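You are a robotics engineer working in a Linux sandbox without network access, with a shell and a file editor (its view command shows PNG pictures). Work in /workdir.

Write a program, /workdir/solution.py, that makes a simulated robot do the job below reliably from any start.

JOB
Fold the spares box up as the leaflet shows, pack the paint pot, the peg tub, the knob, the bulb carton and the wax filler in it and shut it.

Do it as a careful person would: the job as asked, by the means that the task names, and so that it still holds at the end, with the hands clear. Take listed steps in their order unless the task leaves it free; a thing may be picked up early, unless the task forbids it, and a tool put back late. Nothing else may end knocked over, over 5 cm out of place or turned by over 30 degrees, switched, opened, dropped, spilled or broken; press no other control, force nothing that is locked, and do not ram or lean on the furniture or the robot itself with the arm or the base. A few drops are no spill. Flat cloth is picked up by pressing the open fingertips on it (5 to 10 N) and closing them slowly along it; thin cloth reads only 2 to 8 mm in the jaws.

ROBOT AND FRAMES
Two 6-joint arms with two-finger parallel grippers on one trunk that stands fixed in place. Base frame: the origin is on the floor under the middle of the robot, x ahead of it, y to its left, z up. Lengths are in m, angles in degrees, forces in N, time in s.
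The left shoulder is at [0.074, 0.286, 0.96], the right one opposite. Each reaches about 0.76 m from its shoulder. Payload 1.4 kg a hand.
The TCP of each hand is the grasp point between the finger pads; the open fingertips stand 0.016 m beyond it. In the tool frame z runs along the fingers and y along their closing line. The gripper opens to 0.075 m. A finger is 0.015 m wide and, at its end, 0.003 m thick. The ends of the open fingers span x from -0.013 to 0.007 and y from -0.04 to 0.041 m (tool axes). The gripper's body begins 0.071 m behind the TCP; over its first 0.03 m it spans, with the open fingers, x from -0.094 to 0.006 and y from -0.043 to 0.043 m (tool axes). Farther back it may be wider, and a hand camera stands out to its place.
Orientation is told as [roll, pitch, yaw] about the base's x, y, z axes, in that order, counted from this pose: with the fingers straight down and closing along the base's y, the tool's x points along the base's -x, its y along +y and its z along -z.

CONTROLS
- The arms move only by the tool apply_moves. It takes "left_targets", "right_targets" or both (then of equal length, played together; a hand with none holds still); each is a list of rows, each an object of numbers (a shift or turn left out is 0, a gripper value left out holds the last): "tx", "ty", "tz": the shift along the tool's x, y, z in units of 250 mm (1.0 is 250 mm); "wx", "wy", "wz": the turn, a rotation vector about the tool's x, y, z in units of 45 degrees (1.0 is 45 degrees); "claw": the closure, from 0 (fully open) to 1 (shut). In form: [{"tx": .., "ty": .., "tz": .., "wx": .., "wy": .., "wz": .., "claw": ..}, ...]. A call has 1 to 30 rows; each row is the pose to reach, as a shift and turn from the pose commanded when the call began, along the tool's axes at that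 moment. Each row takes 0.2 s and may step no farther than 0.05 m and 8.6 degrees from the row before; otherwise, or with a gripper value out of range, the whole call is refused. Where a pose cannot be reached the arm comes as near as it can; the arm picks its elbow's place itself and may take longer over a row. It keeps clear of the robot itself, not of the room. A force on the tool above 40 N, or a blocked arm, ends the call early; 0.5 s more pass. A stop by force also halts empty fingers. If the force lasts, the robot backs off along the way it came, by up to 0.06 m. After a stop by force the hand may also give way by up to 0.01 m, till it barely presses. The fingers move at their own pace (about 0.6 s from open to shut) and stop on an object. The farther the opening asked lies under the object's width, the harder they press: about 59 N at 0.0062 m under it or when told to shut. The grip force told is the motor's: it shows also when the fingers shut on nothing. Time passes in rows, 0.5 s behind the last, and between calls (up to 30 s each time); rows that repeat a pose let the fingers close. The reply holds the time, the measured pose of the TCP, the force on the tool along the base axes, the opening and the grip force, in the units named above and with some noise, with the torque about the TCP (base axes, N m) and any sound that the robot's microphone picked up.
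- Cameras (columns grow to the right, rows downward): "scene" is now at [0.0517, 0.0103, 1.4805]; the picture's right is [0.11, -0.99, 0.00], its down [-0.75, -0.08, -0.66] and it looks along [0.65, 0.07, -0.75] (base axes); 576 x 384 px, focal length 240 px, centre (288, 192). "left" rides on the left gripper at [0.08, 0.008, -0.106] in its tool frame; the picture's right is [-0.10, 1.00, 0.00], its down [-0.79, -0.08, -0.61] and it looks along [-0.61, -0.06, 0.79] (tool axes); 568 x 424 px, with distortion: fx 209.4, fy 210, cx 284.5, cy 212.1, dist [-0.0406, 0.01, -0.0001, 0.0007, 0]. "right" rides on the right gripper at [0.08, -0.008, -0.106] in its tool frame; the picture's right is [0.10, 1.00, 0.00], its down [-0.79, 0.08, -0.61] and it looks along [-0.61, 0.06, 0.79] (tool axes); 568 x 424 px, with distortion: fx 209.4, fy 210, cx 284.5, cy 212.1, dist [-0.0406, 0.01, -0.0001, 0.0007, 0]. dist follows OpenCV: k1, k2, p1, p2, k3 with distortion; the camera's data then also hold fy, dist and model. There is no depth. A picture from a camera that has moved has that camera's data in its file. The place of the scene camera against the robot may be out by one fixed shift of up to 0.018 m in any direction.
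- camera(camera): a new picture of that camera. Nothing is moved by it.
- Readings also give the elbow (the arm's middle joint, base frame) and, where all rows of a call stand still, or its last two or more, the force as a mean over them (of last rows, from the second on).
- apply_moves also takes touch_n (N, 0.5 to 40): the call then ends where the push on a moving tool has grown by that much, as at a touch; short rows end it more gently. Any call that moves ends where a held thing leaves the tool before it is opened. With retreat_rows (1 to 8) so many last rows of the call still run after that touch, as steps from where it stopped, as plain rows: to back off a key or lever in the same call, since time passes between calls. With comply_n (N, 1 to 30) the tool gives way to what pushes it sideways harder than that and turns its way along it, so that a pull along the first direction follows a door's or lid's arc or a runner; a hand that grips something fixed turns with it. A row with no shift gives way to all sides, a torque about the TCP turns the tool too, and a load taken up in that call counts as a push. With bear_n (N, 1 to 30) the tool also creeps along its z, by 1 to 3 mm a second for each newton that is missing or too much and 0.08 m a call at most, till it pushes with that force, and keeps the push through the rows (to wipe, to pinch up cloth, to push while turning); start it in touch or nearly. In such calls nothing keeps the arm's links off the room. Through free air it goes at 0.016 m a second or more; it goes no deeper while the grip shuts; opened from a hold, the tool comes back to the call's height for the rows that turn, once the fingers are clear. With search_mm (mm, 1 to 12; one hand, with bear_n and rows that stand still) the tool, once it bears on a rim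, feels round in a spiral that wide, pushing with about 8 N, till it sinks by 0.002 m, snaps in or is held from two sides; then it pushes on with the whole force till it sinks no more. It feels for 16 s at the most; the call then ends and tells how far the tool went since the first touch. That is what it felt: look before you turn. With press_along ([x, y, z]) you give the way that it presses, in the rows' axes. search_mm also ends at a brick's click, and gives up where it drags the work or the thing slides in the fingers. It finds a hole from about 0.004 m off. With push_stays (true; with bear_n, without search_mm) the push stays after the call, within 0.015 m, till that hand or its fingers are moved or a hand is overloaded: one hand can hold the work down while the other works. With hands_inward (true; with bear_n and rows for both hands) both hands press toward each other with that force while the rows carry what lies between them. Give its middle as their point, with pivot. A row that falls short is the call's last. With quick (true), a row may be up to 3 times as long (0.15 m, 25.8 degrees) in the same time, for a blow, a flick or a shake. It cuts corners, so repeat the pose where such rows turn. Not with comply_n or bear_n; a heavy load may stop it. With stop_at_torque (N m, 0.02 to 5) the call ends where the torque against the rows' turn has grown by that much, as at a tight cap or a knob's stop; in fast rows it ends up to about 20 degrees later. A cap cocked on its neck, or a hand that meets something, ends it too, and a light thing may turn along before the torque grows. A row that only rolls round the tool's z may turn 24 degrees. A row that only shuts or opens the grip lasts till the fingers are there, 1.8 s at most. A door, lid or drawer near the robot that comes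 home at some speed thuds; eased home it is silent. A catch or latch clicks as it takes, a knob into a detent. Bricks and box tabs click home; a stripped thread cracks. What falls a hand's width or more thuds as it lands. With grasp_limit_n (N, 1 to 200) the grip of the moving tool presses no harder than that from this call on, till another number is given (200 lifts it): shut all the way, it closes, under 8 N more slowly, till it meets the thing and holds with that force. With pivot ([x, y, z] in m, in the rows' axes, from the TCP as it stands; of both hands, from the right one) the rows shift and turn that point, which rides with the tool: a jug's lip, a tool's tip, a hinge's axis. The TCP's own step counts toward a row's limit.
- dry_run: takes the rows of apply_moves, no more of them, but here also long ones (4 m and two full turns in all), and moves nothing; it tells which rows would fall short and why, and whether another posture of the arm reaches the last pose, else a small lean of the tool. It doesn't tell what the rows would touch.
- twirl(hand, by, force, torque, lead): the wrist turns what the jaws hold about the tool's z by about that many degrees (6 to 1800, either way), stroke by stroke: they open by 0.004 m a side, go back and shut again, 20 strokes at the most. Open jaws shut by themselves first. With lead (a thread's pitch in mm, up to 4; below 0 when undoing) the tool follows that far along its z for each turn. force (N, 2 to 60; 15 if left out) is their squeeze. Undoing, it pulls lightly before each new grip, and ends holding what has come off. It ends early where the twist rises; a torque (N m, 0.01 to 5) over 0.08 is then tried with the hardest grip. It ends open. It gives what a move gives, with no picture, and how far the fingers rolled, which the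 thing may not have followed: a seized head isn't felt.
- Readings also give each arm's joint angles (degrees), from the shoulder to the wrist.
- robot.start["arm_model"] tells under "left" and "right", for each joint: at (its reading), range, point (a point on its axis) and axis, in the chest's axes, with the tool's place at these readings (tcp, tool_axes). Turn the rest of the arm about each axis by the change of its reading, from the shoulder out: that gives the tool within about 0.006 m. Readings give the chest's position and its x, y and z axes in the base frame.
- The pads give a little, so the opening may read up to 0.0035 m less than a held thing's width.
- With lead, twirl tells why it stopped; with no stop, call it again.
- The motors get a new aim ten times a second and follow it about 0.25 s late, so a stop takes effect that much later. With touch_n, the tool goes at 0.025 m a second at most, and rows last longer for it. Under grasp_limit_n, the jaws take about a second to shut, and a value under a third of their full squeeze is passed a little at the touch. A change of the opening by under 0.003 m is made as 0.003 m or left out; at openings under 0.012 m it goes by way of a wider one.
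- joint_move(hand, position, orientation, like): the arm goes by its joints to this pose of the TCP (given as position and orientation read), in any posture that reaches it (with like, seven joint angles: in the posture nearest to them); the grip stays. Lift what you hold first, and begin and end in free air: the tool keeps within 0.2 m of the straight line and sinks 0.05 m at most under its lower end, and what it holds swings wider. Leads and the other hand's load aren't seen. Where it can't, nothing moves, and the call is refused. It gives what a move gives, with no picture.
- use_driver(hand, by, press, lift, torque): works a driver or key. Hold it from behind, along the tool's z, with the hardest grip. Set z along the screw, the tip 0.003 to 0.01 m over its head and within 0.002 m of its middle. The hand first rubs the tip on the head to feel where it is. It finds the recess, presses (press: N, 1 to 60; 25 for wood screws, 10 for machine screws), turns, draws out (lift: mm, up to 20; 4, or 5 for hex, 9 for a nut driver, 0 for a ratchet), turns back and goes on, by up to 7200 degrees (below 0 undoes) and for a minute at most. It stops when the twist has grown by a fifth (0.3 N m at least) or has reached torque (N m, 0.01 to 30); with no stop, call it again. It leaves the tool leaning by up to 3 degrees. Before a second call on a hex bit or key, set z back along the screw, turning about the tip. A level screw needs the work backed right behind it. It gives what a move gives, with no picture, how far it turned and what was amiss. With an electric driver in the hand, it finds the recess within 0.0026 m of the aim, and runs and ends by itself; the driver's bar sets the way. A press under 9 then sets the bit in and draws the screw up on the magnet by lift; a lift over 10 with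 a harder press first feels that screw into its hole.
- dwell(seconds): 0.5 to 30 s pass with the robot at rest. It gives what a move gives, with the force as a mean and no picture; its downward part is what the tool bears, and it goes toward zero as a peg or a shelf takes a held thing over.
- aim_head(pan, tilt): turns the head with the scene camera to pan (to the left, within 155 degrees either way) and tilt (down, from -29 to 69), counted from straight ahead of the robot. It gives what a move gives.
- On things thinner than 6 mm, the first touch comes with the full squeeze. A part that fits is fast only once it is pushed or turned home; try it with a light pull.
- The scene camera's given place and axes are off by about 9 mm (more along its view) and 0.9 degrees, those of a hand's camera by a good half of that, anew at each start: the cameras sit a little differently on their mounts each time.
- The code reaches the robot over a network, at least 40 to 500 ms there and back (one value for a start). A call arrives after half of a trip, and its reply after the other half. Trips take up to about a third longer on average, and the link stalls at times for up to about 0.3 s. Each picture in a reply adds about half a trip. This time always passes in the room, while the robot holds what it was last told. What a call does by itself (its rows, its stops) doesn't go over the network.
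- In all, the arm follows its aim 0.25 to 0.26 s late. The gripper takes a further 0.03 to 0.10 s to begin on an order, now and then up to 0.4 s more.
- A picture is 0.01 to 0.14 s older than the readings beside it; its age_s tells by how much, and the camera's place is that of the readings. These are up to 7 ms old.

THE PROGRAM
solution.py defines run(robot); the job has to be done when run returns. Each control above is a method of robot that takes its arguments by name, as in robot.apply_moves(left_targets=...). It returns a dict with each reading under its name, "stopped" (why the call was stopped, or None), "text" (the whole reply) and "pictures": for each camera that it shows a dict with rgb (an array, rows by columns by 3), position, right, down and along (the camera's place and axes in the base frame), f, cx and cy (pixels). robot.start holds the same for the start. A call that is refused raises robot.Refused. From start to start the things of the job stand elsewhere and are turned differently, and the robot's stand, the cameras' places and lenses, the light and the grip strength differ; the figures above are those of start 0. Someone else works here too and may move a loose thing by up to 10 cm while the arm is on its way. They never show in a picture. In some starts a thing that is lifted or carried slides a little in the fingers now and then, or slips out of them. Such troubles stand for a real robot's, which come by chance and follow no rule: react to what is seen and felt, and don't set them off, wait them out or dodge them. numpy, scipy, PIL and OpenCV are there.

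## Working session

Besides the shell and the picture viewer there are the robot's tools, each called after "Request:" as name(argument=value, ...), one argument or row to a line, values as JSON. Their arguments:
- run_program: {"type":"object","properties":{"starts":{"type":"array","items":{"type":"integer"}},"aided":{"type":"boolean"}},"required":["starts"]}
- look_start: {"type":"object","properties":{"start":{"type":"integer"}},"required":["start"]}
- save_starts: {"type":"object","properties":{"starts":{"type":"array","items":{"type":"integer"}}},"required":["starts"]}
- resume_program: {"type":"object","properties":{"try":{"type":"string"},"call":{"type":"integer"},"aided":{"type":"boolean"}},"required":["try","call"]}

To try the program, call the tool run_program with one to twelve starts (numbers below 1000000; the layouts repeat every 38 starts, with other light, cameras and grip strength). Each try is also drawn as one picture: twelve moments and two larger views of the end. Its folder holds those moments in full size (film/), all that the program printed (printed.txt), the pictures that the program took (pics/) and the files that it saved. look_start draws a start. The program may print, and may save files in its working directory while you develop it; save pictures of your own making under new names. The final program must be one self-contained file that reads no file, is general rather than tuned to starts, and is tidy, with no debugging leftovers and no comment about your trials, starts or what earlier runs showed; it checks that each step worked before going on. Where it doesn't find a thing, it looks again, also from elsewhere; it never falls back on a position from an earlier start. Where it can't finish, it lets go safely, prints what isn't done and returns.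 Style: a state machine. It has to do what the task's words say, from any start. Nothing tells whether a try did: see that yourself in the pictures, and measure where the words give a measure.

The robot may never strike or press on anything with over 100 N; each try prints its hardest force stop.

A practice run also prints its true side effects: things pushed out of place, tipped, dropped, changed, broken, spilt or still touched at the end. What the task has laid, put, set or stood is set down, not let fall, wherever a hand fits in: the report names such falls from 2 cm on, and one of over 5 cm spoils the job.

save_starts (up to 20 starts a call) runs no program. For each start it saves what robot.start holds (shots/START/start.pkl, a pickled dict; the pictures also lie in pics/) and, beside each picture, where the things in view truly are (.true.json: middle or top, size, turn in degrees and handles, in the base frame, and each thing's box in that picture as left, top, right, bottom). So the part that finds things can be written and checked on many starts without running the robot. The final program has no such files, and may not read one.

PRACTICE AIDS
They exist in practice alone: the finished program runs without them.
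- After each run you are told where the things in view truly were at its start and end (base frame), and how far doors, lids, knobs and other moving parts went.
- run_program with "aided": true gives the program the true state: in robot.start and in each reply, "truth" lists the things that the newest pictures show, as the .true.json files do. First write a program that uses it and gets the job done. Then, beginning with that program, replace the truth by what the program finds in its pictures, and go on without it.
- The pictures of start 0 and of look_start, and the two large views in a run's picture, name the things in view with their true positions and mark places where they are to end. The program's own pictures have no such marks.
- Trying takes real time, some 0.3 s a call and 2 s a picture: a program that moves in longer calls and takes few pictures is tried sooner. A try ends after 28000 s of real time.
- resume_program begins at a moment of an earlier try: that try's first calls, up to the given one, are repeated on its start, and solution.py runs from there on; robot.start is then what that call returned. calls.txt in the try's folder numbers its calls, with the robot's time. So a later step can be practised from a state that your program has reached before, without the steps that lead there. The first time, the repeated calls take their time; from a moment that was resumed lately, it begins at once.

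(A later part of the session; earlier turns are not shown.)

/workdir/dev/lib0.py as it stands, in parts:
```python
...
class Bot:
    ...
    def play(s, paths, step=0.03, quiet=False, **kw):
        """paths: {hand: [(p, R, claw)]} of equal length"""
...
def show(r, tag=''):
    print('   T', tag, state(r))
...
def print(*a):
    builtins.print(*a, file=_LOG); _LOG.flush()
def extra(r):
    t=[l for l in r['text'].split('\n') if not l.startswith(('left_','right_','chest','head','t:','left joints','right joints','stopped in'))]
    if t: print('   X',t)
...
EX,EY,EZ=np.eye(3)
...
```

```bash
cd /workdir && cat dev/lib0.py
```

```text
import numpy as np, cv2, time, pickle, json
from scipy.spatial.transform import Rotation as Rot
R0 = np.diag([-1.0, 1.0, -1.0])
np.set_printoptions(precision=4, suppress=True, linewidth=200)
HANDS = ('left', 'right')
def rpy(r, p, y):
    return Rot.from_euler('xyz', [r, p, y], degrees=True).as_matrix() @ R0
def to_rpy(R):
    return Rot.from_matrix(R @ R0).as_euler('xyz', degrees=True)
def rot(axis, deg):
    a = np.array(axis, float); return Rot.from_rotvec(a / np.linalg.norm(a) * np.radians(deg)).as_matrix()
LIM = np.array([[-148, 173], [-88, 118], [2, 175], [-88, 88], [2, 178], [-118, 118]], float)
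def ik(h, p, R):
    sg = 1 if h == 'left' else -1
    W = np.array(p) - 0.1663 * R[:, 2] - 0.044 * R[:, 0] - np.array([0.06, 0.3 * sg, 0.96])
    az = np.arctan2(W[1], W[0]); e = np.array([np.cos(az), np.sin(az), 0]); n = np.array([-e[1], e[0], 0])
    z = R[:, 2]
    pit = np.arctan2(-z[2], z @ e)
    lat = np.arcsin(np.clip(z @ n, -1, 1))
    u = e * np.cos(pit) - np.array([0, 0, 1]) * np.sin(pit)
    r, hh = W @ e - 0.02 - 0.074 * np.cos(pit), W[2] + 0.074 * np.sin(pit)
    a, b = 0.264, np.hypot(0.245, 0.06); d = np.hypot(r, hh)
    c = (a * a + d * d - b * b) / (2 * a * d); g = (a * a + b * b - d * d) / (2 * a * b)
    if abs(c) > 1 or abs(g) > 1: return None
    q2 = np.pi / 2 - np.arctan2(hh, r) - np.arccos(c)
    q3 = np.pi / 2 + np.arctan2(0.06, 0.245) - np.arccos(g)
    q4 = pit - q2 - q3
    up = np.cross(u, n); x0 = -up; y0 = np.cross(z, x0)
    roll = np.arctan2(R[:, 0] @ y0, R[:, 0] @ x0)
    return np.degrees([-sg * az, q2, q3 + np.pi / 2, q4, np.pi / 2 + sg * lat, -sg * roll])
def margin(h, p, R):
    q = ik(h, p, R)
    return -99 if q is None else min((q - LIM[:, 0]).min(), (LIM[:, 1] - q).min(), q[2] - 16, 1000*bodyd(h,p,R))
HP=np.array([[0.08,0,-0.106]]+[[x,y,z] for x in(-.094,.006) for y in(-.043,.043) for z in(-.071,-.101)]+[[-.044,0,-.13],[-.044,0,-.2],[0,.04,.016],[0,-.04,.016]])
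HR=np.array([.012]+[0]*8+[.015,.015,0,0])+0.012
def bodyd(h,p,R):
    X=p+HP@R.T
    d=np.hypot(np.maximum(X[:,0]-.177,0),np.maximum(X[:,2]-.875,0))
    d2=np.hypot(np.maximum(np.hypot(X[:,0]-.06,np.abs(X[:,1])-.3)-.075,0),np.maximum(X[:,2]-.99,0))
    return (np.minimum(d,d2)-HR).min()
class Bot:
    def __init__(s, robot):
        s.r = robot; s.strict=True; s.last = robot.start
        s.cmd = {h: s.pose(h) for h in HANDS}
    def pose(s, h):
        return np.array(s.last[h + '_position']), rpy(*s.last[h + '_orientation'])
    def sync(s, h):
        s.cmd[h] = s.pose(h)
    def play(s, paths, step=0.03, quiet=False, **kw):
        """paths: {hand: [(p, R, claw)]} of equal length"""
        cur = {h: s.cmd[h] for h in paths}; dense = {h: [] for h in paths}
        for k in range(len(next(iter(paths.values())))):
            n = 1
            for h in paths:
                p, R = paths[h][k][:2]
                n = max(n, int(np.ceil(np.linalg.norm(p - cur[h][0]) / step - 1e-6)), int(np.ceil(np.degrees(Rot.from_matrix(cur[h][1].T @ R).magnitude()) / 8)))
            for h in paths:
                p, R, c = paths[h][k]; p = np.array(p, float); p0, Rc = cur[h]; w = Rot.from_matrix(Rc.T @ R).as_rotvec()
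                for i in range(1, n + 1):
                    dense[h].append((p0 + (p - p0) * i / n, Rc @ Rot.from_rotvec(w * i / n).as_matrix(), c))
                cur[h] = (p, R)
        for h in paths:
            m = min(margin(h, p, R) for p, R, c in dense[h])
            if m < 0:
                print('UNREACHABLE', h, m, [(p, to_rpy(R), ik(h, p, R)) for p, R, c in dense[h] if margin(h, p, R) < 0][0]); raise RuntimeError('unreachable')
        N = len(next(iter(dense.values())))
        for a in range(0, N, 30):
            args = {}
            for h in paths:
                p0, Rc = s.cmd[h]; rows = []
                for p, R, c in dense[h][a:a + 30]:
                    row = dict(zip(('tx', 'ty', 'tz', 'wx', 'wy', 'wz'), map(float, np.r_[Rc.T @ (p - p0) / .25, Rot.from_matrix(Rc.T @ R).as_rotvec(degrees=True) / 45])))
                    if c is not None: row['claw'] = float(c)
                    rows.append(row)
                args[h + '_targets'] = rows
            s.last = s.r.apply_moves(**args, **kw)
            odd=[l for l in s.last.get('text','').split('\n') if l and not l.startswith(('left_','right_','chest','head','t:','left joints','right joints','stopped in','stops so far','force stops'))]
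            if odd and not s.last['stopped']:
                print('   ODD',odd)
                if any('reach' in l or 'meet' in l or 'short' in l for l in odd) and s.strict: raise SystemExit
            for h in paths:
                s.cmd[h] = dense[h][a:a + 30][-1][:2]
                if s.last['stopped']: s.sync(h)
            if s.last['stopped']:
                if 'held thing' in s.last['stopped'] and getattr(s,'lax',0):
                    print('   (left)'); s.lax-=1; return s.play({h:paths[h][-1:] for h in paths},step,quiet,**kw)
                if 'touch_n' not in kw: print('   STOP',s.last['stopped'],state(s.last)); raise SystemExit
                break
        if not quiet:
            for h in paths:
                p, R = s.pose(h)
                print('%.0f' % s.last['t'], h[0], (p * 1000).round().astype(int), 'lag', ((s.cmd[h][0] - p) * 1000).round().astype(int), Rot.from_matrix(s.cmd[h][1] @ R.T).as_rotvec(degrees=True).round().astype(int), 'F', np.round(s.last[h + '_contact_force']).astype(int), 'g%.1f' % (1000 * s.last[h + '_finger_gap']), (s.last['stopped'] or '')[11:50], *([state(s.last)] if 'truth' in s.last else []))
        return s.last
    def go(s, h, p, R=None, claw=None, **kw):
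        return s.play({h: [(np.array(p, float), s.cmd[h][1] if R is None else R, claw)]}, **kw)
SHORT={'left side':'LS','right side':'RS','left front ear':'LFE','right front ear':'RFE','left back ear':'LBE','right back ear':'RBE','front wall':'FW','wall top':'WT','inner wall':'IW','back wall':'BW','lid':'LID','left lid wing':'LW','right lid wing':'RW'}
def tr(r):
    return {t['name']: t for t in r['truth']}
_B=[None]
def state(r):
    d = tr(r); b = d.get('spares box', {}); k = (b.get('centre'), b.get('yaw'), b.get('tilt')); out = ''
    if b and k != _B[0]: _B[0] = k; out = str(k) + ' '
    return out + ' '.join('%s=%.0f' % (SHORT.get(n[11:], n[11:]), t['now']) for n, t in sorted(d.items()) if 'now' in t and abs(t['now']) > 0.5)
def ang(r, k):
    return next((t['now'] for n, t in tr(r).items() if SHORT.get(n[11:]) == k), None)
def show(r, tag=''):
    print('   T', tag, state(r))
class Frame:
    def __init__(s, r):
        b = tr(r)['spares box']; s.a = b['yaw'] + 90; s.c = np.array([b['centre'][0], b['centre'][1], 0.74]); s.R = rot([0, 0, 1], s.a)
    def p(s, x, y, z): return s.c + s.R @ np.array([x, y, z])
    def o(s, r, p, y): return s.R @ rpy(r, p, y)
def tip(p, R, y=0.0):
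    return p - R @ np.array([0, y, 0.016])
import builtins
_LOG=open('log.txt','w')
def print(*a):
    builtins.print(*a, file=_LOG); _LOG.flush()
def extra(r):
    t=[l for l in r['text'].split('\n') if not l.startswith(('left_','right_','chest','head','t:','left joints','right joints','stopped in'))]
    if t: print('   X',t)
def hold(b,F,h,x,y,n,R,z0=0.10):
    b.go(h, tip(F.p(x,y,z0),R), R, claw=1,quiet=True)
    b.go(h, tip(F.p(x,y,0.02),R), R,quiet=True)
    b.go(h, tip(F.p(x,y,-0.02),R), step=0.004,touch_n=4,quiet=True)
    return b.play({h:[(*b.cmd[h],None)]*8},bear_n=n,push_stays=True)
EX,EY,EZ=np.eye(3)
HZ=0.0014
# name: parent, point on hinge, axis
TREE={'LS':(None,(0,.1065),EX),'RS':(None,(0,-.1065),-EX),'LFE':('LS',(-.0731,0),EY),'RFE':('RS',(-.0731,0),EY),'LBE':('LS',(.0731,0),-EY),'RBE':('RS',(.0731,0),-EY),
'FW':(None,(-.0766,0),EY),'WT':('FW',(-.1236,0),EY),'IW':('WT',(-.1304,0),EY),'BW':(None,(.0766,0),-EY),'LID':('BW',(.1237,0),-EY),'TUCK':('LID',(.267,0),-EY),'LW':('LID',(0,.1018),EX),'RW':('LID',(0,-.1018),-EX)}
def panel(n,A):
    if n is None: return np.eye(3),np.zeros(3)
    par,pt,ax=TREE[n]; R,t=panel(par,A); Q=rot(ax,A.get(n,0)); c=np.array([*pt,HZ])
    return R@Q, t+R@(c-Q@c)
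def grip(F,n,A,x,y,Rflat,side=0.0):
    """TCP pose with tip centre at flat point (x,y) of panel n; Rflat = tool axes when the blank lies flat"""
    R,t=panel(n,A); Q=F.R@R@Rflat
    return tip(F.p(*(R@np.array([x,y,HZ])+t)),Q,side),Q
def moved(F,R=np.eye(3),about=(0,0,0),shift=(0,0,0)):
    import copy
    G=copy.copy(F); a=np.array(about,float); G.c=F.c+F.R@(a-R@a+np.array(shift)); G.R=F.R@R; return G
def claw(g): return float(np.clip(1-g/0.075,0,1))
def tipat(b,F,h,y=0.0):
    p,R=b.pose(h); return F.R.T@(p+R@np.array([0,y,0.016])-F.c)
def angles(r):
    return {SHORT.get(n[11:],n[11:]):t['now'] for n,t in tr(r).items() if 'now' in t}
class Fr(Frame):
    def __init__(s,x,y,a): s.a=a; s.c=np.array([x,y,.74]); s.R=rot(EZ,a)
SG={'left':1,'right':-1}
def wall(F,h,a,x=0.0,beta=-25,r=0.02):
    g=SG[h]; n='LS' if g>0 else 'RS'
    return grip(F,n,{n:a},x,g*(0.1065+r),rot(EX,-90*g)@rpy(0,beta,0))
def ear(F,h,front,e,a=88,beta=0,d=0.022):
    g=SG[h]; s='LS' if g>0 else 'RS'; n=s[0]+('FE' if front else 'BE'); k=-1 if front else 1
    return grip(F,n,{s:a,n:e},k*(0.0731+d),g*0.130,rot(EX,-90*g)@rpy(0,beta,180 if front else 0))
def seq(b,h,poses,c=None,**k): return b.play({h:[(p,R,c) for p,R in poses]},**k)
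def up(pose,d): return pose[0]-pose[1][:,2]*d,pose[1]
def hi(pose,d): return pose[0]+EZ*d,pose[1]
def span(a,b,st=8): return np.linspace(a,b,int(np.ceil(abs(b-a)/st))+1)
import itertools
def best(fn,**grid):
    out=[]
    for v in itertools.product(*grid.values()):
        k=dict(zip(grid,v)); out.append((min(margin(h,*P) for h,P in fn(**k)),k))
    out.sort(key=lambda o:-o[0]); return out
def unpin(b,h,d=0.10):
    b.sync(h); b.go(h,b.cmd[h][0]+EZ*(d+0.02),quiet=True); b.sync(h)
def take_side(b,F,h,beta=-20,x=0.0):
    g=SG[h]; R=wall(F,h,42,beta=beta)[1]; y=-0.015*np.sign(R[2,1]); off=0
    def at(Y,z): return tip(F.p(x,g*Y,z)+off,R,y),R
    seq(b,h,[at(0.175,0.06),at(0.175,0.018)],claw(0.03),quiet=True); seq(b,h,[at(0.175,-0.02)],step=0.004,touch_n=4,quiet=True)
    off=EZ*(b.cmd[h][0]-at(0.175,0)[0])[2]; print('off',off)
    seq(b,h,[at(0.138,-0.001),at(0.130,0.022),at(0.122,0.04),at(0.112,0.02)],step=0.008)
    P=wall(F,h,45,x,beta); return seq(b,h,[(P[0]+off*0.5,P[1])],1)
def regrip(b,h):
    P=b.cmd[h]; seq(b,h,[P],0.75,quiet=True); return seq(b,h,[P],1)
def do_ear(b,F,h,front,top=140):
    e0=45; a=76
    def fn(beta): return [(h,P) for P in [hi(ear(F,h,front,e0,a,beta),0.055)]+[ear(F,h,front,e,a,beta) for e in (e0,90,top)]]
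    m,k=best(fn,beta=[0,-10,10,-20,20])[0]; print(m,k); beta=k['beta']
    E=lambda e:ear(F,h,front,e,a,beta)
    P=(E(0)[0],E(e0)[1])
    seq(b,h,[hi(b.cmd[h],0.02),hi(P,0.055),up(P,0.04),P],0.05,quiet=True); seq(b,h,[(E(15)[0],P[1])],1)
    seq(b,h,[E(e) for e in span(e0,top)]); b.r.dwell(seconds=6)
    seq(b,h,[E(e) for e in span(130,85)],quiet=True)
    P=b.cmd[h]; seq(b,h,[P],0.7,quiet=True); seq(b,h,[up(P,0.05)])
```

```bash
cd /workdir && tail -n +188 runs/038_start14/solution.py; cat runs/038_start14/log.txt; ls runs/038_start14 runs/038_start14/pics; tail -15 runs/038_start14/calls.txt | cut -c1-200; for n in 033 035 036 037; do echo == $n; tail -n +185 runs/${n}_start14/solution.py | sed -n '/def run/,$p'; cat runs/${n}_start14/log.txt; done
```

```text
def run(robot):
    b = Bot(robot); b.lax=5
    cam=lambda c: robot.camera(camera=c)
    L,Rr='left','right'
    F=Fr(0.414,0.017,-1)
    def at(X,z,gap,pit=0):
        R=F.o(0,pit,0)@rot(EZ,-90); y=gap/2*np.sign(R[:,1]@F.R[:,0])
        return tip(F.p(X,-0.03,z),R,y),R,claw(gap)
    b.cmd[Rr]=at(-0.052,0.01,0.036)[:2]
    def go(*P,**k): r=b.play({Rr:list(P)},step=0.012,**k); extra(r); return r
    for X,z,g in ((-0.056,-0.003,0.029),(-0.060,-0.012,0.022),(-0.064,-0.016,0.017),(-0.067,-0.018,0.013),(-0.070,-0.02,0.010),(-0.073,-0.022,0.006)):
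        go(at(X,z,g))
    cam(Rr); go(at(-0.075,0.01,0)); p,R=b.cmd[Rr]
    go((p,R,0.3)); show(cam('scene')); cam(Rr)
607 r [350 -11 789] lag [ -7  -1 -36] [0 2 0] F [-2 -1 14] g30.8  ([0.416, 0.019, 0.741], -90.0, 0) FW=90 IW=22 LBE=81 LFE=90 LS=90 RBE=78 RFE=90 RS=90 WT=98
608 r [346 -11 774] lag [ -4   0 -29] [1 2 0] F [ 0  0 10] g22.4  ([0.417, 0.018, 0.741], -90.0, 0) FW=90 IW=58 LBE=81 LFE=90 LS=90 RBE=78 RFE=90 RS=90 WT=98
609 r [345 -11 773] lag [ -4   0 -33] [ 1  2 -1] F [-3 -1 14] g20.5  FW=90 IW=61 LBE=81 LFE=90 LS=90 RBE=78 RFE=90 RS=90 WT=96
611 r [344 -11 773] lag [ -4  -1 -35] [ 2  3 -1] F [-3  1 14] g18.1  ([0.418, 0.018, 0.741], -91.0, 0) FW=89 IW=74 LBE=81 LFE=90 LS=89 RBE=78 RFE=90 RS=89 WT=88
612 r [343 -11 773] lag [ -4  -1 -37] [ 2  3 -1] F [-4  0 16] g14.9  FW=89 IW=90 LBE=81 LFE=90 LS=88 RBE=78 RFE=90 RS=88 WT=78
613 r [342 -11 772] lag [ -5  -1 -38] [ 2  3 -1] F [-4  0 16] g14.0  FW=89 IW=94 LBE=81 LFE=90 LS=88 RBE=78 RFE=90 RS=88 WT=75
614 r [342 -11 776] lag [ -3   0 -10] [ 1  2 -1] F [0 2 3] g8.4  ([0.421, 0.016, 0.745], -92.0, 2) BW=-2 FW=90 IW=110 LBE=81 LFE=90 LS=88 LID=-1 RBE=78 RFE=90 RS=88 WT=70
616 r [342 -12 772] lag [-3  1 -6] [0 2 0] F [0 1 2] g52.4  ([0.416, 0.016, 0.742], -92.0, 0) FW=87 IW=76 LBE=81 LFE=89 LS=88 RBE=78 RFE=89 RS=88 WT=68
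   T  FW=87 IW=76 LBE=81 LFE=89 LS=88 RBE=78 RFE=89 RS=88 WT=68
runs/038_start14:
calls.txt
film
film.png
log.txt
pics
printed.txt
solution.py

runs/038_start14/pics:
393_right.json
393_right.png
396_scene.json
396_scene.png
397_right.json
397_right.png
327 601.7 s apply_moves
328 604.0 s apply_moves
329 604.8 s apply_moves
330 606.3 s apply_moves
331 607.2 s apply_moves
332 608.5 s apply_moves
333 609.3 s apply_moves
334 610.6 s apply_moves
335 611.9 s apply_moves
336 612.7 s apply_moves
337 612.8 s camera
338 614.5 s apply_moves
339 616.0 s apply_moves
340 616.0 s camera
341 616.1 s camera
== 033
def run(robot):
    b = Bot(robot)
    cam=lambda c: robot.camera(camera=c)
    L,Rr='left','right'
    F=Fr(0.42,0.02,0); seq(b,L,[wall(F,L,91,0.01,15)],quiet=True); regrip(b,L)
    F=Frame(cam('scene'))
    def at(X,z,gap,pit=0):
        R=F.o(0,pit,0)@rot(EZ,-90); y=gap/2*np.sign(R[:,1]@F.R[:,0])
        return tip(F.p(X,-0.03,z),R,y),R,claw(gap)
    def go(*P): r=b.play({Rr:list(P)},step=0.012); print('     tip',tipat(b,F,Rr)); return r
    b.play({Rr:[at(-0.175,0.13,0),at(-0.175,0.055,0)]},quiet=True)
    go(at(-0.15,0.06,0),at(-0.12,0.08,0)); go(at(-0.095,0.086,0.0)); go(at(-0.075,0.086,0.0)); cam(Rr)
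    for t in (20,45,70,90):
        go(at(-0.0735+0.036*np.sin(np.radians(t)),0.05+0.036*np.cos(np.radians(t)),0.05 if t>30 else 0)); cam(Rr)
    for z in (0.04,0.03,0.02,0.012): go(at(-0.043,z,0.05)); cam(Rr)
    cam('scene')
587 l [429 123 783] lag [ 5  3 -6] [ 1 -1  1] F [ 0  0 -1] g1.9  ([0.413, 0.018, 0.742], -91.0, 0) FW=39 IW=1 LBE=81 LFE=87 LW=1 LS=91 RBE=78 WT=1
592 r [284 -12 841] lag [ 8  2 -5] [ 0 -1  0] F [-2  0  2] g0.0  ([0.414, 0.017, 0.742], -91.0, 0) FW=61 IW=2 LBE=81 LFE=88 LS=91 RFE=76 RS=67 WT=3
     tip [-0.1285 -0.0317  0.0847]
594 r [308 -13 849] lag [ 9  2 -7] [ 0 -2  0] F [-3 -1  2] g0.0  FW=73 IW=4 LBE=81 LFE=89 LS=91 RFE=82 RS=67 WT=4
     tip [-0.1044 -0.0326  0.0928]
594 r [328 -13 849] lag [10  2 -7] [ 0 -2  0] F [-3 -1  2] g0.0  FW=83 IW=5 LBE=81 LFE=89 LS=91 RFE=86 RS=67 WT=6
     tip [-0.0854 -0.0324  0.0934]
596 r [342 -14 845] lag [ 9  3 -5] [ 0 -2  0] F [-2 -1  1] g0.0  FW=90 IW=6 LBE=81 LFE=90 LS=91 RFE=92 RS=67 WT=7
     tip [-0.0707 -0.033   0.0892]
597 r [329 -13 840] lag [11  2 -8] [ 0 -2  0] F [-5 -3  3] g50.2  ([0.419, 0.019, 0.742], -89.0, 0) FW=91 IW=11 LBE=81 LFE=91 LS=91 RFE=96 RS=68 WT=16
     tip [-0.0844 -0.0327  0.0839]
598 r [333 -13 836] lag [ 15   2 -17] [ 0 -2  0] F [-4  0  5] g50.2  FW=91 IW=13 LBE=81 LFE=91 LS=91 RFE=98 RS=68 WT=21
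     tip [-0.0804 -0.0326  0.0797]
599 r [342 -12 826] lag [  8   2 -20] [ 0 -1  0] F [-3  2  6] g50.2  FW=91 IW=13 LBE=81 LFE=91 LS=91 RFE=105 RS=72 WT=43
     tip [-0.0712 -0.0319  0.07  ]
600 r [345 -12 817] lag [ -1   1 -21] [0 1 0] F [-1 -1  6] g50.2  FW=91 IW=13 LBE=81 LFE=91 LS=91 RFE=109 RS=79 WT=59
     tip [-0.067  -0.0312  0.0607]
601 r [347 -12 806] lag [ -3   1 -20] [0 1 0] F [0 0 6] g50.2  FW=91 IW=12 LBE=81 LFE=91 LS=91 RFE=105 RS=87 WT=76
     tip [-0.0649 -0.0309  0.0502]
   ODD ['right hand out of reach, approached as far as the arm can: row 1 (row 1: the arm would meet the other arm; short by 0.011 m and 0.0 degrees)']
== 035
def run(robot):
    b = Bot(robot)
    cam=lambda c: robot.camera(camera=c)
    L,Rr='left','right'
    F=Fr(0.414,0.017,-1)
    def at(X,z,gap,pit=0):
        R=F.o(0,pit,0)@rot(EZ,-90); y=gap/2*np.sign(R[:,1]@F.R[:,0])
        return tip(F.p(X,-0.03,z),R,y),R,claw(gap)
    b.cmd[Rr]=at(-0.043,0.03,0.05)[:2]
    def go(*P): r=b.play({Rr:list(P)},step=0.012); print('     tip',tipat(b,F,Rr)); return r
    P=b.cmd[L]; seq(b,L,[P],0.7); seq(b,L,[(P[0]+[0,0,0.05],rpy(0,5,0)),(np.array([0.36,0.3,0.88]),rpy(0,0,0))])
    for z in (0.02,0.01,0.0): go(at(-0.043,z,0.05)); cam(Rr)
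    p,R=b.cmd[Rr]; p=p+EZ*0.012
    for g in (0.04,0.03,0.02,0.0): 
        r=go((p,R,claw(g))); cam(Rr); extra(r)
    go((p,R,0.5)); go((p+EZ*0.06,R,0.5)); show(cam('scene')); cam(Rr)
602 l [430 124 782] lag [0 0 0] [0 0 0] F [ 1 -1  0] g22.1  ([0.419, 0.019, 0.741], -89.0, 0) FW=91 IW=12 LBE=81 LFE=90 LW=1 LS=91 RBE=78 RFE=105 RS=87 WT=77
604 l [360 302 871] lag [-1 -2  9] [-1  0  0] F [3 0 0] g22.1  FW=90 IW=11 LBE=81 LFE=90 LS=90 RBE=78 RFE=105 RS=87 WT=78
605 r [347 -12 795] lag [ -1   0 -19] [0 1 0] F [-1  0  6] g50.2  FW=91 IW=11 LBE=81 LFE=90 LS=90 RBE=78 RFE=92 RS=90 WT=97
     tip [-0.0664 -0.03    0.039 ]
606 r [348 -12 791] lag [ -3   0 -25] [0 1 0] F [0 0 7] g50.2  FW=91 IW=15 LBE=81 LFE=90 LS=90 RBE=78 RW=1 RS=90 WT=98
     tip [-0.0649 -0.0297  0.0352]
606 r [353  -9 778] lag [ -8  -3 -22] [0 3 0] F [ 1 -1  6] g50.5  FW=90 IW=29 LBE=81 LFE=90 LS=90 RBE=78 RW=1 RS=90 WT=98
     tip [-0.0597 -0.027   0.0217]
   STOP stopped in row 1 (right hand): the held thing left the tool; the commanded pose is now the measured one ([0.417, 0.018, 0.742], -90.0, 0) FW=90 IW=33 LBE=81 LFE=90 LS=90 RBE=78 RFE=90 RS=90 WT=98
== 036
def run(robot):
    b = Bot(robot); b.lax=5
    cam=lambda c: robot.camera(camera=c)
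    L,Rr='left','right'
    F=Fr(0.414,0.017,-1)
    def at(X,z,gap,pit=0):
        R=F.o(0,pit,0)@rot(EZ,-90); y=gap/2*np.sign(R[:,1]@F.R[:,0])
        return tip(F.p(X,-0.03,z),R,y),R,claw(gap)
    b.cmd[Rr]=at(-0.043,0.0,0.05)[:2]
    def go(*P): r=b.play({Rr:list(P)},step=0.012); print('     tip',tipat(b,F,Rr)); return r
    p,R=b.cmd[Rr]
    for g,dz in ((0.05,-0.008),(0.04,-0.008),(0.03,0),(0.02,0.008),(0.0,0.012)): 
        r=go((p+EZ*dz,R,claw(g))); cam(Rr); extra(r)
    go((p+EZ*0.012,R,0.5)); go((p+EZ*0.08,R,0.5)); show(cam('scene')); cam(Rr)
608 r [350  -9 759] lag [ -5  -3 -11] [0 2 0] F [ 0 -1  4] g51.0  ([0.41, 0.016, 0.742], -92.0, 0) FW=86 IW=24 LBE=81 LFE=89 LS=89 RBE=78 RFE=89 RS=89 WT=91
     tip [-0.0631 -0.0268  0.0027]
609 r [350  -8 759] lag [ -5  -3 -11] [0 2 0] F [-2 -2  3] g45.4  ([0.413, 0.016, 0.742], -93.0, 0) FW=84 IW=72 LBE=81 LFE=89 LS=86 RBE=78 RFE=89 RS=86 WT=51
     tip [-0.0631 -0.0265  0.0029]
610 r [349 -10 759] lag [-3 -2 -3] [0 1 0] F [-2 -1  1] g41.0  FW=85 IW=108 LBE=81 LFE=89 LS=86 RBE=78 RFE=89 RS=86 WT=18
     tip [-0.0646 -0.0281  0.0027]
611 r [347 -11 761] lag [-2 -1  3] [0 1 0] F [ 0  1 -1] g40.8  ([0.411, 0.014, 0.743], -93.0, 0) FW=85 IW=110 LBE=81 LFE=89 LS=86 RBE=78 RFE=89 RS=86 WT=16
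     tip [-0.066  -0.0291  0.005 ]
612 r [345 -13 765] lag [0 1 3] [0 0 0] F [ 0  1 -1] g40.5  ([0.409, 0.012, 0.745], -93.0, 1) FW=85 IW=111 LBE=81 LFE=89 LS=86 RBE=78 RFE=89 RS=86 WT=14
     tip [-0.0681 -0.0312  0.0089]
613 r [345 -13 765] lag [1 1 3] [0 0 0] F [ 0  0 -1] g40.8  ([0.408, 0.012, 0.746], -93.0, 1) BW=1 FW=85 IW=109 LBE=81 LFE=89 LS=86 RBE=78 RFE=89 RS=86 WT=17
     tip [-0.0687 -0.0309  0.0094]
615 r [344 -16 831] lag [2 4 5] [1 0 0] F [-3 -2  0] g40.8  ([0.407, 0.009, 0.81], -93.0, 2) BW=-1 FW=84 IW=109 LBE=81 LFE=89 LS=86 RBE=78 RFE=89 RS=86 WT=17
     tip [-0.07   -0.0344  0.0748]
   T  BW=-1 FW=84 IW=109 LBE=81 LFE=89 LS=86 RBE=78 RFE=89 RS=86 WT=17
== 037
def run(robot):
    b = Bot(robot); b.lax=5
    cam=lambda c: robot.camera(camera=c)
    L,Rr='left','right'
    F=Fr(0.414,0.017,-1)
    def at(X,z,gap,pit=0):
        R=F.o(0,pit,0)@rot(EZ,-90); y=gap/2*np.sign(R[:,1]@F.R[:,0])
        return tip(F.p(X,-0.03,z),R,y),R,claw(gap)
    b.cmd[Rr]=at(-0.043,0.03,0.05)[:2]
    def go(*P): r=b.play({Rr:list(P)},step=0.012); print('     tip',tipat(b,F,Rr)); extra(r); return r
    for X,z,g in ((-0.050,0.025,0.040),(-0.052,0.01,0.036),(-0.054,-0.005,0.033),(-0.058,-0.01,0.028),(-0.062,-0.005,0.022),(-0.068,0.0,0.015),(-0.075,0.008,0.0)):
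        go(at(X,z,g))
    cam(Rr); p,R=b.cmd[Rr]
    go((p,R,0.6)); go((p+EZ*0.08,R,0.6)); show(cam('scene')); cam(Rr)
605 r [350 -11 801] lag [ -6  -1 -20] [0 2 0] F [0 0 6] g40.5  ([0.419, 0.019, 0.741], -89.0, 0) FW=89 IW=11 LBE=81 LFE=91 LS=89 RBE=78 RFE=98 RS=90 WT=89
     tip [-0.0633 -0.0294  0.0448]
606 r [350 -11 790] lag [ -7  -1 -24] [0 2 0] F [0 0 7] g36.5  ([0.418, 0.019, 0.741], -89.0, 0) FW=90 IW=19 LBE=81 LFE=91 LS=90 RBE=78 RFE=91 RS=90 WT=98
     tip [-0.0628 -0.0289  0.0344]
607 r [350 -10 778] lag [ -7  -1 -27] [0 2 0] F [-1  0  9] g31.1  ([0.416, 0.019, 0.741], -90.0, 0) FW=90 IW=41 LBE=81 LFE=90 LS=90 RBE=78 RFE=90 RS=90 WT=98
     tip [-0.0633 -0.0286  0.0217]
608 r [347 -11 767] lag [ -6  -1 -21] [0 2 0] F [0 0 6] g27.3  ([0.417, 0.018, 0.741], -90.0, 0) FW=90 IW=56 LBE=81 LFE=90 LS=90 RBE=78 RFE=90 RS=90 WT=98
     tip [-0.0655 -0.0291  0.011 ]
610 r [346 -10 766] lag [ -6  -1 -15] [1 2 0] F [1 1 7] g23.5  ([0.418, 0.018, 0.741], -91.0, 0) FW=89 IW=63 LBE=81 LFE=90 LS=90 RBE=78 RFE=90 RS=90 WT=96
     tip [-0.0664 -0.0288  0.0103]
611 r [347 -12 767] lag [ -9   0 -11] [ 1  3 -1] F [0 1 4] g17.8  ([0.421, 0.016, 0.741], -92.0, 0) FW=89 IW=86 LBE=81 LFE=90 LS=89 RBE=78 RFE=90 RS=89 WT=80
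     tip [-0.066  -0.0301  0.0112]
612 r [343 -12 768] lag [-5  0 -4] [ 0  2 -1] F [1 1 2] g8.4  ([0.423, 0.015, 0.744], -93.0, 1) BW=-1 FW=90 IW=109 LBE=81 LFE=90 LS=88 RBE=78 RFE=90 RS=88 WT=71
     tip [-0.0699 -0.0304  0.0121]
613 r [343 -12 768] lag [-5  0 -4] [0 2 0] F [0 1 1] g30.5  ([0.414, 0.015, 0.742], -93.0, 0) FW=88 IW=84 LBE=81 LFE=89 LS=88 RBE=78 RFE=89 RS=88 WT=70
     tip [-0.0696 -0.0299  0.012 ]
615 r [338 -13 841] lag [1 2 3] [0 0 0] F [ 0  1 -1] g30.0  ([0.403, 0.014, 0.796], -94.0, 12) BW=1 FW=87 IW=79 LBE=81 LFE=89 LS=88 LID=1 RBE=78 RFE=89 RS=88 WT=70
     tip [-0.0757 -0.0317  0.0848]
   T  BW=1 FW=87 IW=79 LBE=81 LFE=89 LS=88 LID=1 RBE=78 RFE=89 RS=88 WT=70
```

View /workdir/runs/038_start14/pics/397_right.png

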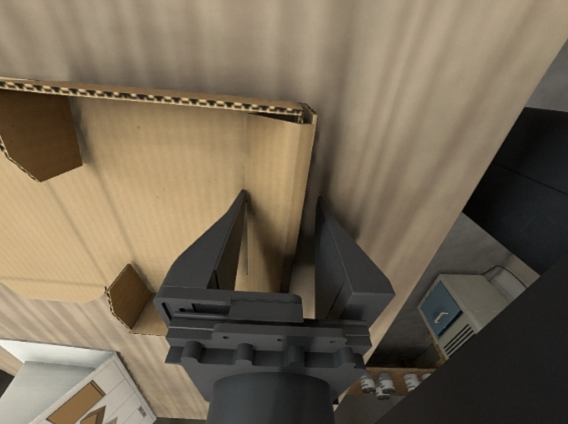

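View /workdir/runs/038_start14/film.png

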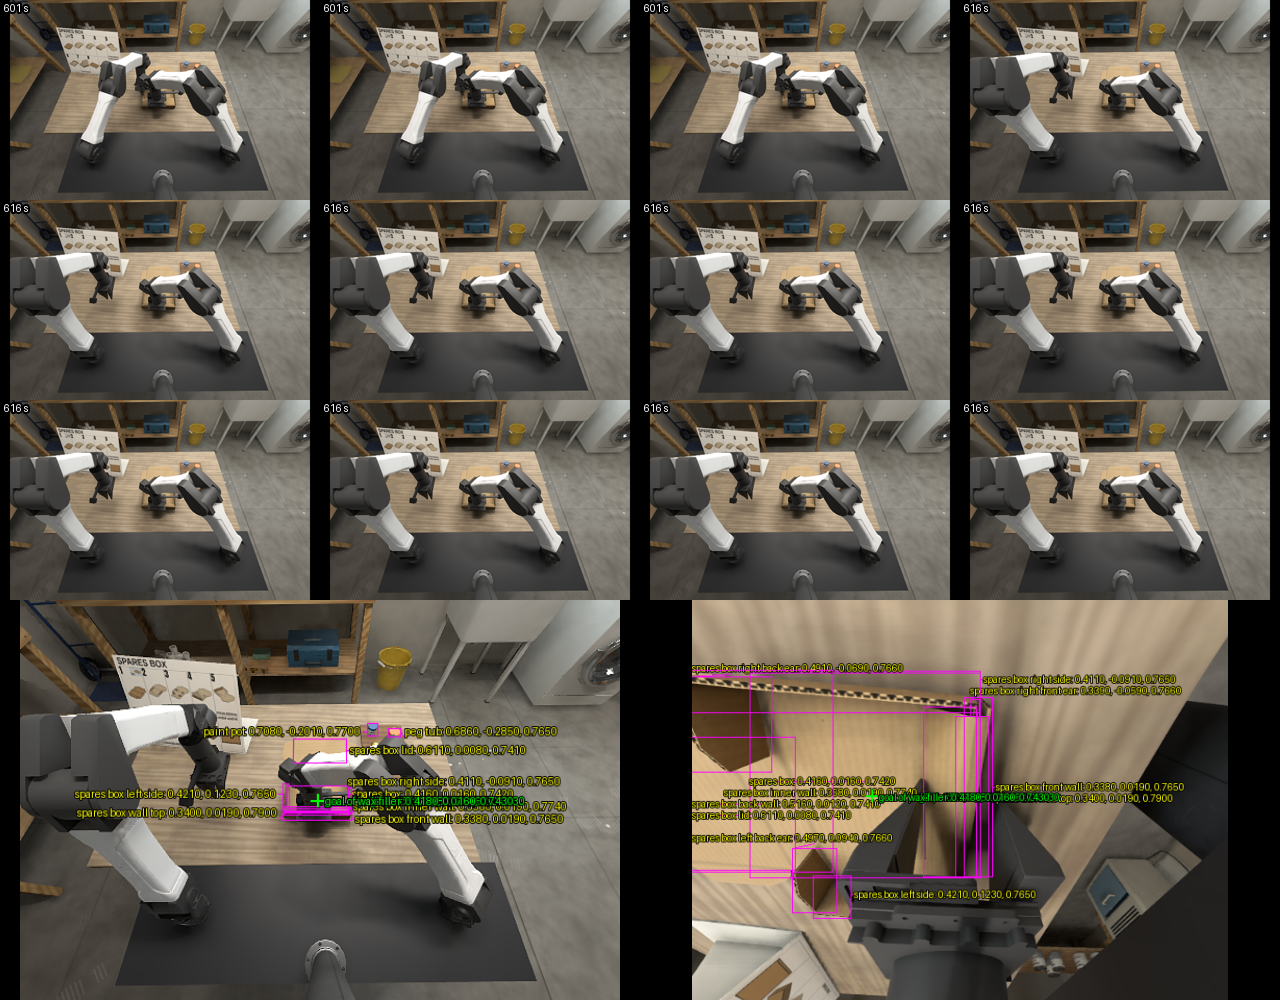

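```bash
cd /workdir && cat dev/lib0.py - > solution.py <<'E'
def run(robot):
    b = Bot(robot); b.lax=5
    cam=lambda c: robot.camera(camera=c)
    L,Rr='left','right'
    def go(*P,**k): r=b.play({Rr:list(P)},step=0.012,**k); extra(r); return r
    p,R=b.cmd[Rr]
    go((p,R,1),grasp_limit_n=6); print(b.last['right_grip_force'])
    for dz in (0.01,0.02,0.03,0.04):
        go((p-EZ*dz,R,1)); print(b.last['right_grip_force'])
    cam(Rr); go((p,R,1))
    go((p,R,0.6)); show(cam('scene')); cam(Rr)
E
```

```text
(no output)
```

Request:
resume_program(
  try="038",
  call=338,
  aided=true,
)

```text
refused: try: one of 027_start14, 028_start14, 029_start14, 030_start14, 031_start14, 032_start14, 033_start14, 034_start14, 035_start14, 036_start14, 037_start14, 038_start14
```

```bash
cd /workdir && cat runs/039*/log.txt
```

```text
cat: 'runs/039*/log.txt': No such file or directory
```

Request:
resume_program(
  try="038_start14",
  call=338,
  aided=true,
)

```text
start 14: the program ran to its end; ended at 622 s after 10 calls; force stops 0; side effects: none; picture: runs/039_start14/film.png
truly, at the start (base frame, m): spares box middle [0.395, 0.037, 0.741], turned -74.0 degrees; paint pot middle [0.708, -0.201, 0.77], turned -90.0 degrees; spares box inside top [0.396, 0.037, 0.743], turned -74.0 degrees; peg tub middle [0.686, -0.285, 0.765], turned -90.0 degrees; knob middle [0.621, -0.201, 0.766], turned -90.0 degrees; bulb carton middle [0.591, -0.283, 0.768], turned -82.0 degrees; wax filler middle [0.518, -0.221, 0.762], turned -95.0 degrees; spares box wall top middle [0.272, 0.002, 0.741], turned to -0.0 degrees (shut 90.0, open 0.0); spares box front wall middle [0.298, 0.009, 0.741], turned to -0.0 degrees (shut 90.0, open 0.0); spares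 box inner wall middle [0.247, -0.006, 0.741], turned to 0.0 degrees (shut 90.0, open 0.0); spares box left front ear middle [0.26, 0.133, 0.741], turned to -0.0 degrees (shut 90.0, open 0.0); spares box right front ear middle [0.332, -0.116, 0.741], turned to -0.0 degrees (shut 90.0, open 0.0); spares box left side middle [0.358, 0.162, 0.741], turned to 0.0 degrees (shut 90.0, open 0.0); spares box right side middle [0.431, -0.088, 0.741], turned to 0.0 degrees (shut 90.0, open 0.0); spares box back wall middle [0.491, 0.065, 0.741], turned to -0.0 degrees (shut 90.0, open 0.0); spares box left back ear middle [0.454, 0.189, 0.741], turned to 0.0 degrees (shut 90.0, open 0.0)
truly, at the end (base frame, m): spares box middle [0.417, 0.014, 0.742], turned -93.0 degrees; paint pot middle [0.708, -0.201, 0.77], turned -90.0 degrees; spares box inside top [0.419, 0.014, 0.743], turned -93.0 degrees; peg tub middle [0.686, -0.285, 0.765], turned -90.0 degrees; knob middle [0.621, -0.201, 0.766], turned -90.0 degrees; spares box right front ear middle [0.34, -0.06, 0.766], turned to 89.6 degrees (shut 90.0, open 0.0); spares box front wall middle [0.34, 0.017, 0.765], turned to 89.5 degrees (shut 90.0, open 0.0); spares box inner wall middle [0.347, 0.017, 0.767], turned to 98.1 degrees (shut 90.0, open 0.0); spares box wall top middle [0.344, 0.017, 0.789], turned to 80.9 degrees (shut 90.0, open 0.0); spares box right side middle [0.412, -0.093, 0.765], turned to 88.7 degrees (shut 90.0, open 0.0); spares box left front ear middle [0.348, 0.095, 0.766], turned to 89.6 degrees (shut 90.0, open 0.0); spares box right back ear middle [0.492, -0.071, 0.766], turned to 78.4 degrees (shut 90.0, open 0.0); spares box left side middle [0.422, 0.121, 0.765], turned to 88.7 degrees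 (shut 90.0, open 0.0); spares box back wall middle [0.517, 0.009, 0.742], turned to -0.0 degrees (shut 90.0, open 0.0); spares box left back ear middle [0.498, 0.091, 0.766], turned to 80.9 degrees (shut 90.0, open 0.0); spares box lid middle [0.612, 0.004, 0.742], turned to -0.0 degrees (shut 90.0, open 0.0)
truly, parts that move: spares box wall top turns from 90 (shut) to 0 (open) degrees: -0 at the start, -0 to 98.2 on the way, 80.9 at the end; spares box front wall turns from 90 (shut) to 0 (open) degrees: -0 at the start, -0 to 90.6 on the way, 89.5 at the end; spares box inner wall turns from 90 (shut) to 0 (open) degrees: 0 at the start, 0 to 110.3 on the way, 98.1 at the end; spares box left front ear turns from 90 (shut) to 0 (open) degrees: -0 at the start, -0 to 91.1 on the way, 89.6 at the end; spares box right front ear turns from 90 (shut) to 0 (open) degrees: -0 at the start, -0 to 105.4 on the way, 89.6 at the end; spares box left side turns from 90 (shut) to 0 (open) degrees: 0 at the start, 0 to 90.8 on the way, 88.7 at the end; spares box right side turns from 90 (shut) to 0 (open) degrees: 0 at the start, 0 to 90.3 on the way, 88.7 at the end; spares box back wall turns from 90 (shut) to 0 (open) degrees: -0 at the start, -1.6 to 0.1 on the way, -0 at the end
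```

```bash
cd /workdir && cat runs/039*/log.txt
```

```text
616 r [342 -12 775] lag [0 0 1] [-1  0  0] F [0 1 3] g9.2  ([0.42, 0.016, 0.743], -92.0, 1) BW=-2 FW=90 IW=108 LBE=81 LFE=90 LS=88 LID=-1 RBE=78 RFE=90 RS=88 WT=72
9.7
616 r [341 -11 774] lag [ 1  0 -8] [-1  0  0] F [0 1 8] g9.2  BW=-1 FW=90 IW=107 LBE=81 LFE=90 LS=88 LID=-1 RBE=78 RFE=90 RS=88 WT=73
10.3
617 r [342 -11 773] lag [  0   0 -17] [-1  0  0] F [-1  0 10] g9.2  BW=-1 FW=90 IW=104 LBE=81 LFE=90 LS=89 LID=-1 RBE=78 RFE=90 RS=89 WT=76
10.7
   ODD ['heard: click, click']
618 r [341 -10 762] lag [  1  -1 -17] [-1  0  0] F [-1  0  8] g9.2  ([0.42, 0.016, 0.742], -92.0, 1) BW=-1 FW=90 IW=99 LBE=81 LFE=90 LS=89 RBE=78 RFE=90 RS=89 WT=81
   X ['heard: click, click']
5.8
619 r [341 -10 757] lag [  1  -1 -22] [-1  0  0] F [-2 -2 13] g9.5  ([0.42, 0.016, 0.742], -93.0, 0) FW=90 IW=99 LBE=81 LFE=90 LS=89 RBE=78 RFE=90 RS=89 WT=82
5.7
621 r [338 -13 763] lag [ 4  2 12] [ 0 -1  1] F [-1 -2 -1] g9.5  ([0.418, 0.014, 0.744], -93.0, 1) FW=90 IW=99 LBE=81 LFE=90 LS=89 RBE=78 RFE=90 RS=89 WT=82
622 r [338 -14 764] lag [ 4  3 11] [ 0 -2  1] F [0 0 0] g30.5  ([0.417, 0.014, 0.742], -93.0, 0) FW=90 IW=98 LBE=81 LFE=90 LS=89 RBE=78 RFE=90 RS=89 WT=81
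   T  FW=90 IW=98 LBE=81 LFE=90 LS=89 RBE=78 RFE=90 RS=89 WT=81
```

```bash
cd /workdir
ls tmp; cat tmp/lay2.py; cat tmp/tops.py; cat dev/rect.py; cat dev/fake.py; cat dev/mont.py; tail -3 runs/039*/calls.txt
```

```text
a.png
b.png
fitdry.py
lay.py
lay2.py
log.txt
m0.png
m1.png
m2.png
m3.png
r2.py
reach.py
s.py
tops.py
import json,numpy as np,cv2,sys
sys.path.insert(0,'dev')
from rect import *
ims=[]
for s in range(38):
    c=load(f'shots/{s}/pics/000_scene.png')
    a=top(c,(0,0),0,(0.15,0.95),(-0.5,0.8),0.006,z=0.74)[:,:,::-1].copy()
    for x in (0.3,0.5,0.7): cv2.line(a,(0,int((0.95-x)/0.006)),(4,int((0.95-x)/0.006)),(0,0,255),1)
    for x in (0.3,0.5,0.7):
        for y in (-0.2,0,0.2,0.4,0.6): cv2.circle(a,(int((0.8-y)/0.006),int((0.95-x)/0.006)),1,(255,0,0) if y else (0,0,255),-1)
    cv2.putText(a,str(s),(3,14),cv2.FONT_HERSHEY_SIMPLEX,0.5,(0,255,255),1)
    ims.append(a)
while len(ims)%6: ims.append(0*ims[0])
cv2.imwrite('tmp/a.png',np.vstack([np.hstack(ims[i:i+6]) for i in range(0,len(ims),6)]))
import sys; sys.path.insert(0,'dev')
from rect import *
ims=[]
for s in map(int,sys.argv[1:]):
    c=load(f'shots/{s}/pics/000_scene.png')
    im=top(c,(0,0),0,(0.05,1.0),(-0.6,0.8),0.0028)[:,:,::-1].copy()
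    T={}
    for k in ['scene','left','right']:
        for t in json.load(open(f'shots/{s}/pics/000_{k}.true.json'))['things']: T[t['name']]=t
    b=T['spares box'];a=np.radians(b['yaw']+90)
    px=lambda x,y:(int((0.8-y)/0.0028),int((1.0-x)/0.0028))
    half=[(-.1755,.102),(-.1335,.102),(-.1335,.152),(.126,.152),(.126,.102),(.18,.138),(.245,.138),(.267,.1),(.307,.086)]
    P=half+[(x,-y) for x,y in half[::-1]]
    P=[px(b['centre'][0]+x*np.cos(a)-y*np.sin(a),b['centre'][1]+x*np.sin(a)+y*np.cos(a)) for x,y in P]
    cv2.polylines(im,[np.array(P)],True,(0,0,255),1)
    for y in (.3,-.3): cv2.circle(im,px(.06,y),int(.5/.0028),(255,0,0),1)
    cv2.putText(im,str(s),(5,20),0,0.7,(0,255,255),2); ims.append(im)
n=3
cv2.imwrite('tmp/a.png',np.vstack([np.hstack(ims[i:i+n]) for i in range(0,len(ims),n)]))
import json, cv2, numpy as np, sys
from scipy.spatial.transform import Rotation as Rot
def load(f):
    c=json.load(open(f[:-4]+'.json')); c['rgb']=cv2.imread(f)[:,:,::-1]; return c
def project(c,P):
    d=np.asarray(P,float)-c['position']; z=d@np.array(c['along']); z=np.where(z<1e-3,np.nan,z)
    x=d@np.array(c['right'])/z; y=d@np.array(c['down'])/z
    if 'dist' in c:
        k1,k2,p1,p2,k3=c['dist']; r=x*x+y*y; s=1+r*(k1+r*(k2+r*k3))
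        x,y=x*s+2*p1*x*y+p2*(r+2*x*x), y*s+p1*(r+2*y*y)+2*p2*x*y
    return np.stack([c['cx']+c['f']*x,c['cy']+c.get('fy',c['f'])*y],-1)
def top(c,cen,yaw,xr,yr,res,z=0.7428):
    X,Y=np.meshgrid(np.arange(xr[1],xr[0],-res),np.arange(yr[1],yr[0],-res),indexing='ij')
    a=np.radians(yaw);P=np.stack([cen[0]+X*np.cos(a)-Y*np.sin(a),cen[1]+X*np.sin(a)+Y*np.cos(a),0*X+z],-1)
    uv=np.nan_to_num(project(c,P),nan=-9).astype('f4')
    return cv2.remap(np.ascontiguousarray(c['rgb']),uv[...,0],uv[...,1],cv2.INTER_CUBIC)
"""ideal kinematic stand-in: python3 dev/fake.py START"""
import sys, pickle, json, runpy, copy, numpy as np
from scipy.spatial.transform import Rotation as Rot
R0=np.diag([-1.,1,-1])
class Fake:
    class Refused(Exception): pass
    def __init__(s,st):
        s.start=pickle.load(open(f'/workdir/shots/{st}/start.pkl','rb'))
        d={}
        for c in ['scene','left','right']:
            for t in json.load(open(f'/workdir/shots/{st}/pics/000_{c}.true.json'))['things']: d[t['name']]=t
        exec(sys.argv[3]) if len(sys.argv)>3 else 0; s.start['truth']=list(d.values()); s.s=dict(s.start)
    def rep(s,stopped=None):
        s.s['t']+=1; r=dict(s.s); r['stopped']=stopped; return r
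    def apply_moves(s,left_targets=None,right_targets=None,**kw):
        st=None
        for h,rows in (('left',left_targets),('right',right_targets)):
            if not rows: continue
            assert len(rows)<=30
            p0=np.array(s.s[h+'_position']);R=Rot.from_euler('xyz',s.s[h+'_orientation'],degrees=True).as_matrix()@R0
            for r in rows:
                p=p0+R@np.array([r.get(k,0) for k in('tx','ty','tz')])*.25
                Q=R@Rot.from_rotvec(np.array([r.get(k,0) for k in('wx','wy','wz')])*45,degrees=True).as_matrix()
                s.s[h+'_position']=list(p.round(5));s.s[h+'_orientation']=list(Rot.from_matrix(Q@R0).as_euler('xyz',degrees=True).round(3))
                if 'claw' in r: s.s[h+'_finger_gap']=0.075*(1-r['claw'])
                if 'touch_n' in kw and (p+Q[:,2]*0.016)[2]<0.74: st='touch';break
        return s.rep(st)
    def __getattr__(s,n): return lambda **k: s.rep()
f=Fake(int(sys.argv[1]))
if __import__("os").environ.get("HOME_POSE"):
    for h,g in (("left",1),("right",-1)): f.start[h+"_position"]=f.s[h+"_position"]=[0.38,0.15*g,0.8]
runpy.run_path(sys.argv[2] if len(sys.argv)>2 else "/workdir/solution.py")["run"](f)
import sys, cv2, numpy as np
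def mont(files,out,cols=3,scale=1.0,flip=True,crop=None):
    ims=[]
    for f in files:
        a=cv2.imread(f)
        if flip and 'scene' not in f and 'film' not in f: a=a[::-1,::-1]
        if crop and (('scene' in f)==(len(crop)>4)): a=a[crop[1]:crop[3],crop[0]:crop[2]]
        a=cv2.resize(a,None,fx=scale,fy=scale,interpolation=cv2.INTER_CUBIC if scale>1 else cv2.INTER_AREA)
        cv2.putText(a,f.split('/')[-1][:-4],(3,12),cv2.FONT_HERSHEY_SIMPLEX,0.45,(0,255,255),1)
        ims.append(a)
    H=max(i.shape[0] for i in ims);W=max(i.shape[1] for i in ims)
    rows=(len(ims)+cols-1)//cols
    M=np.zeros((H*rows,W*cols,3),np.uint8)
    for k,i in enumerate(ims): M[k//cols*H:k//cols*H+i.shape[0],k%cols*W:k%cols*W+i.shape[1]]=i
    cv2.imwrite(out,M)
if __name__=='__main__':
    import argparse
    ap=argparse.ArgumentParser();ap.add_argument('files',nargs='+');ap.add_argument('-o',default='/workdir/tmp/a.png');ap.add_argument('-c',type=int,default=3);ap.add_argument('-s',type=float,default=1);ap.add_argument('-k',default=None)
    a=ap.parse_args();mont(a.files,a.o,a.c,a.s,crop=a.k and list(map(int,a.k.split(','))))
346 621.9 s apply_moves
347 621.9 s camera
348 622.0 s camera
```

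```bash
cd /workdir && python3 tmp/tops.py 14 12 19 5 7 30 && cp tmp/a.png tmp/b.png
```

```text
(no output)
```

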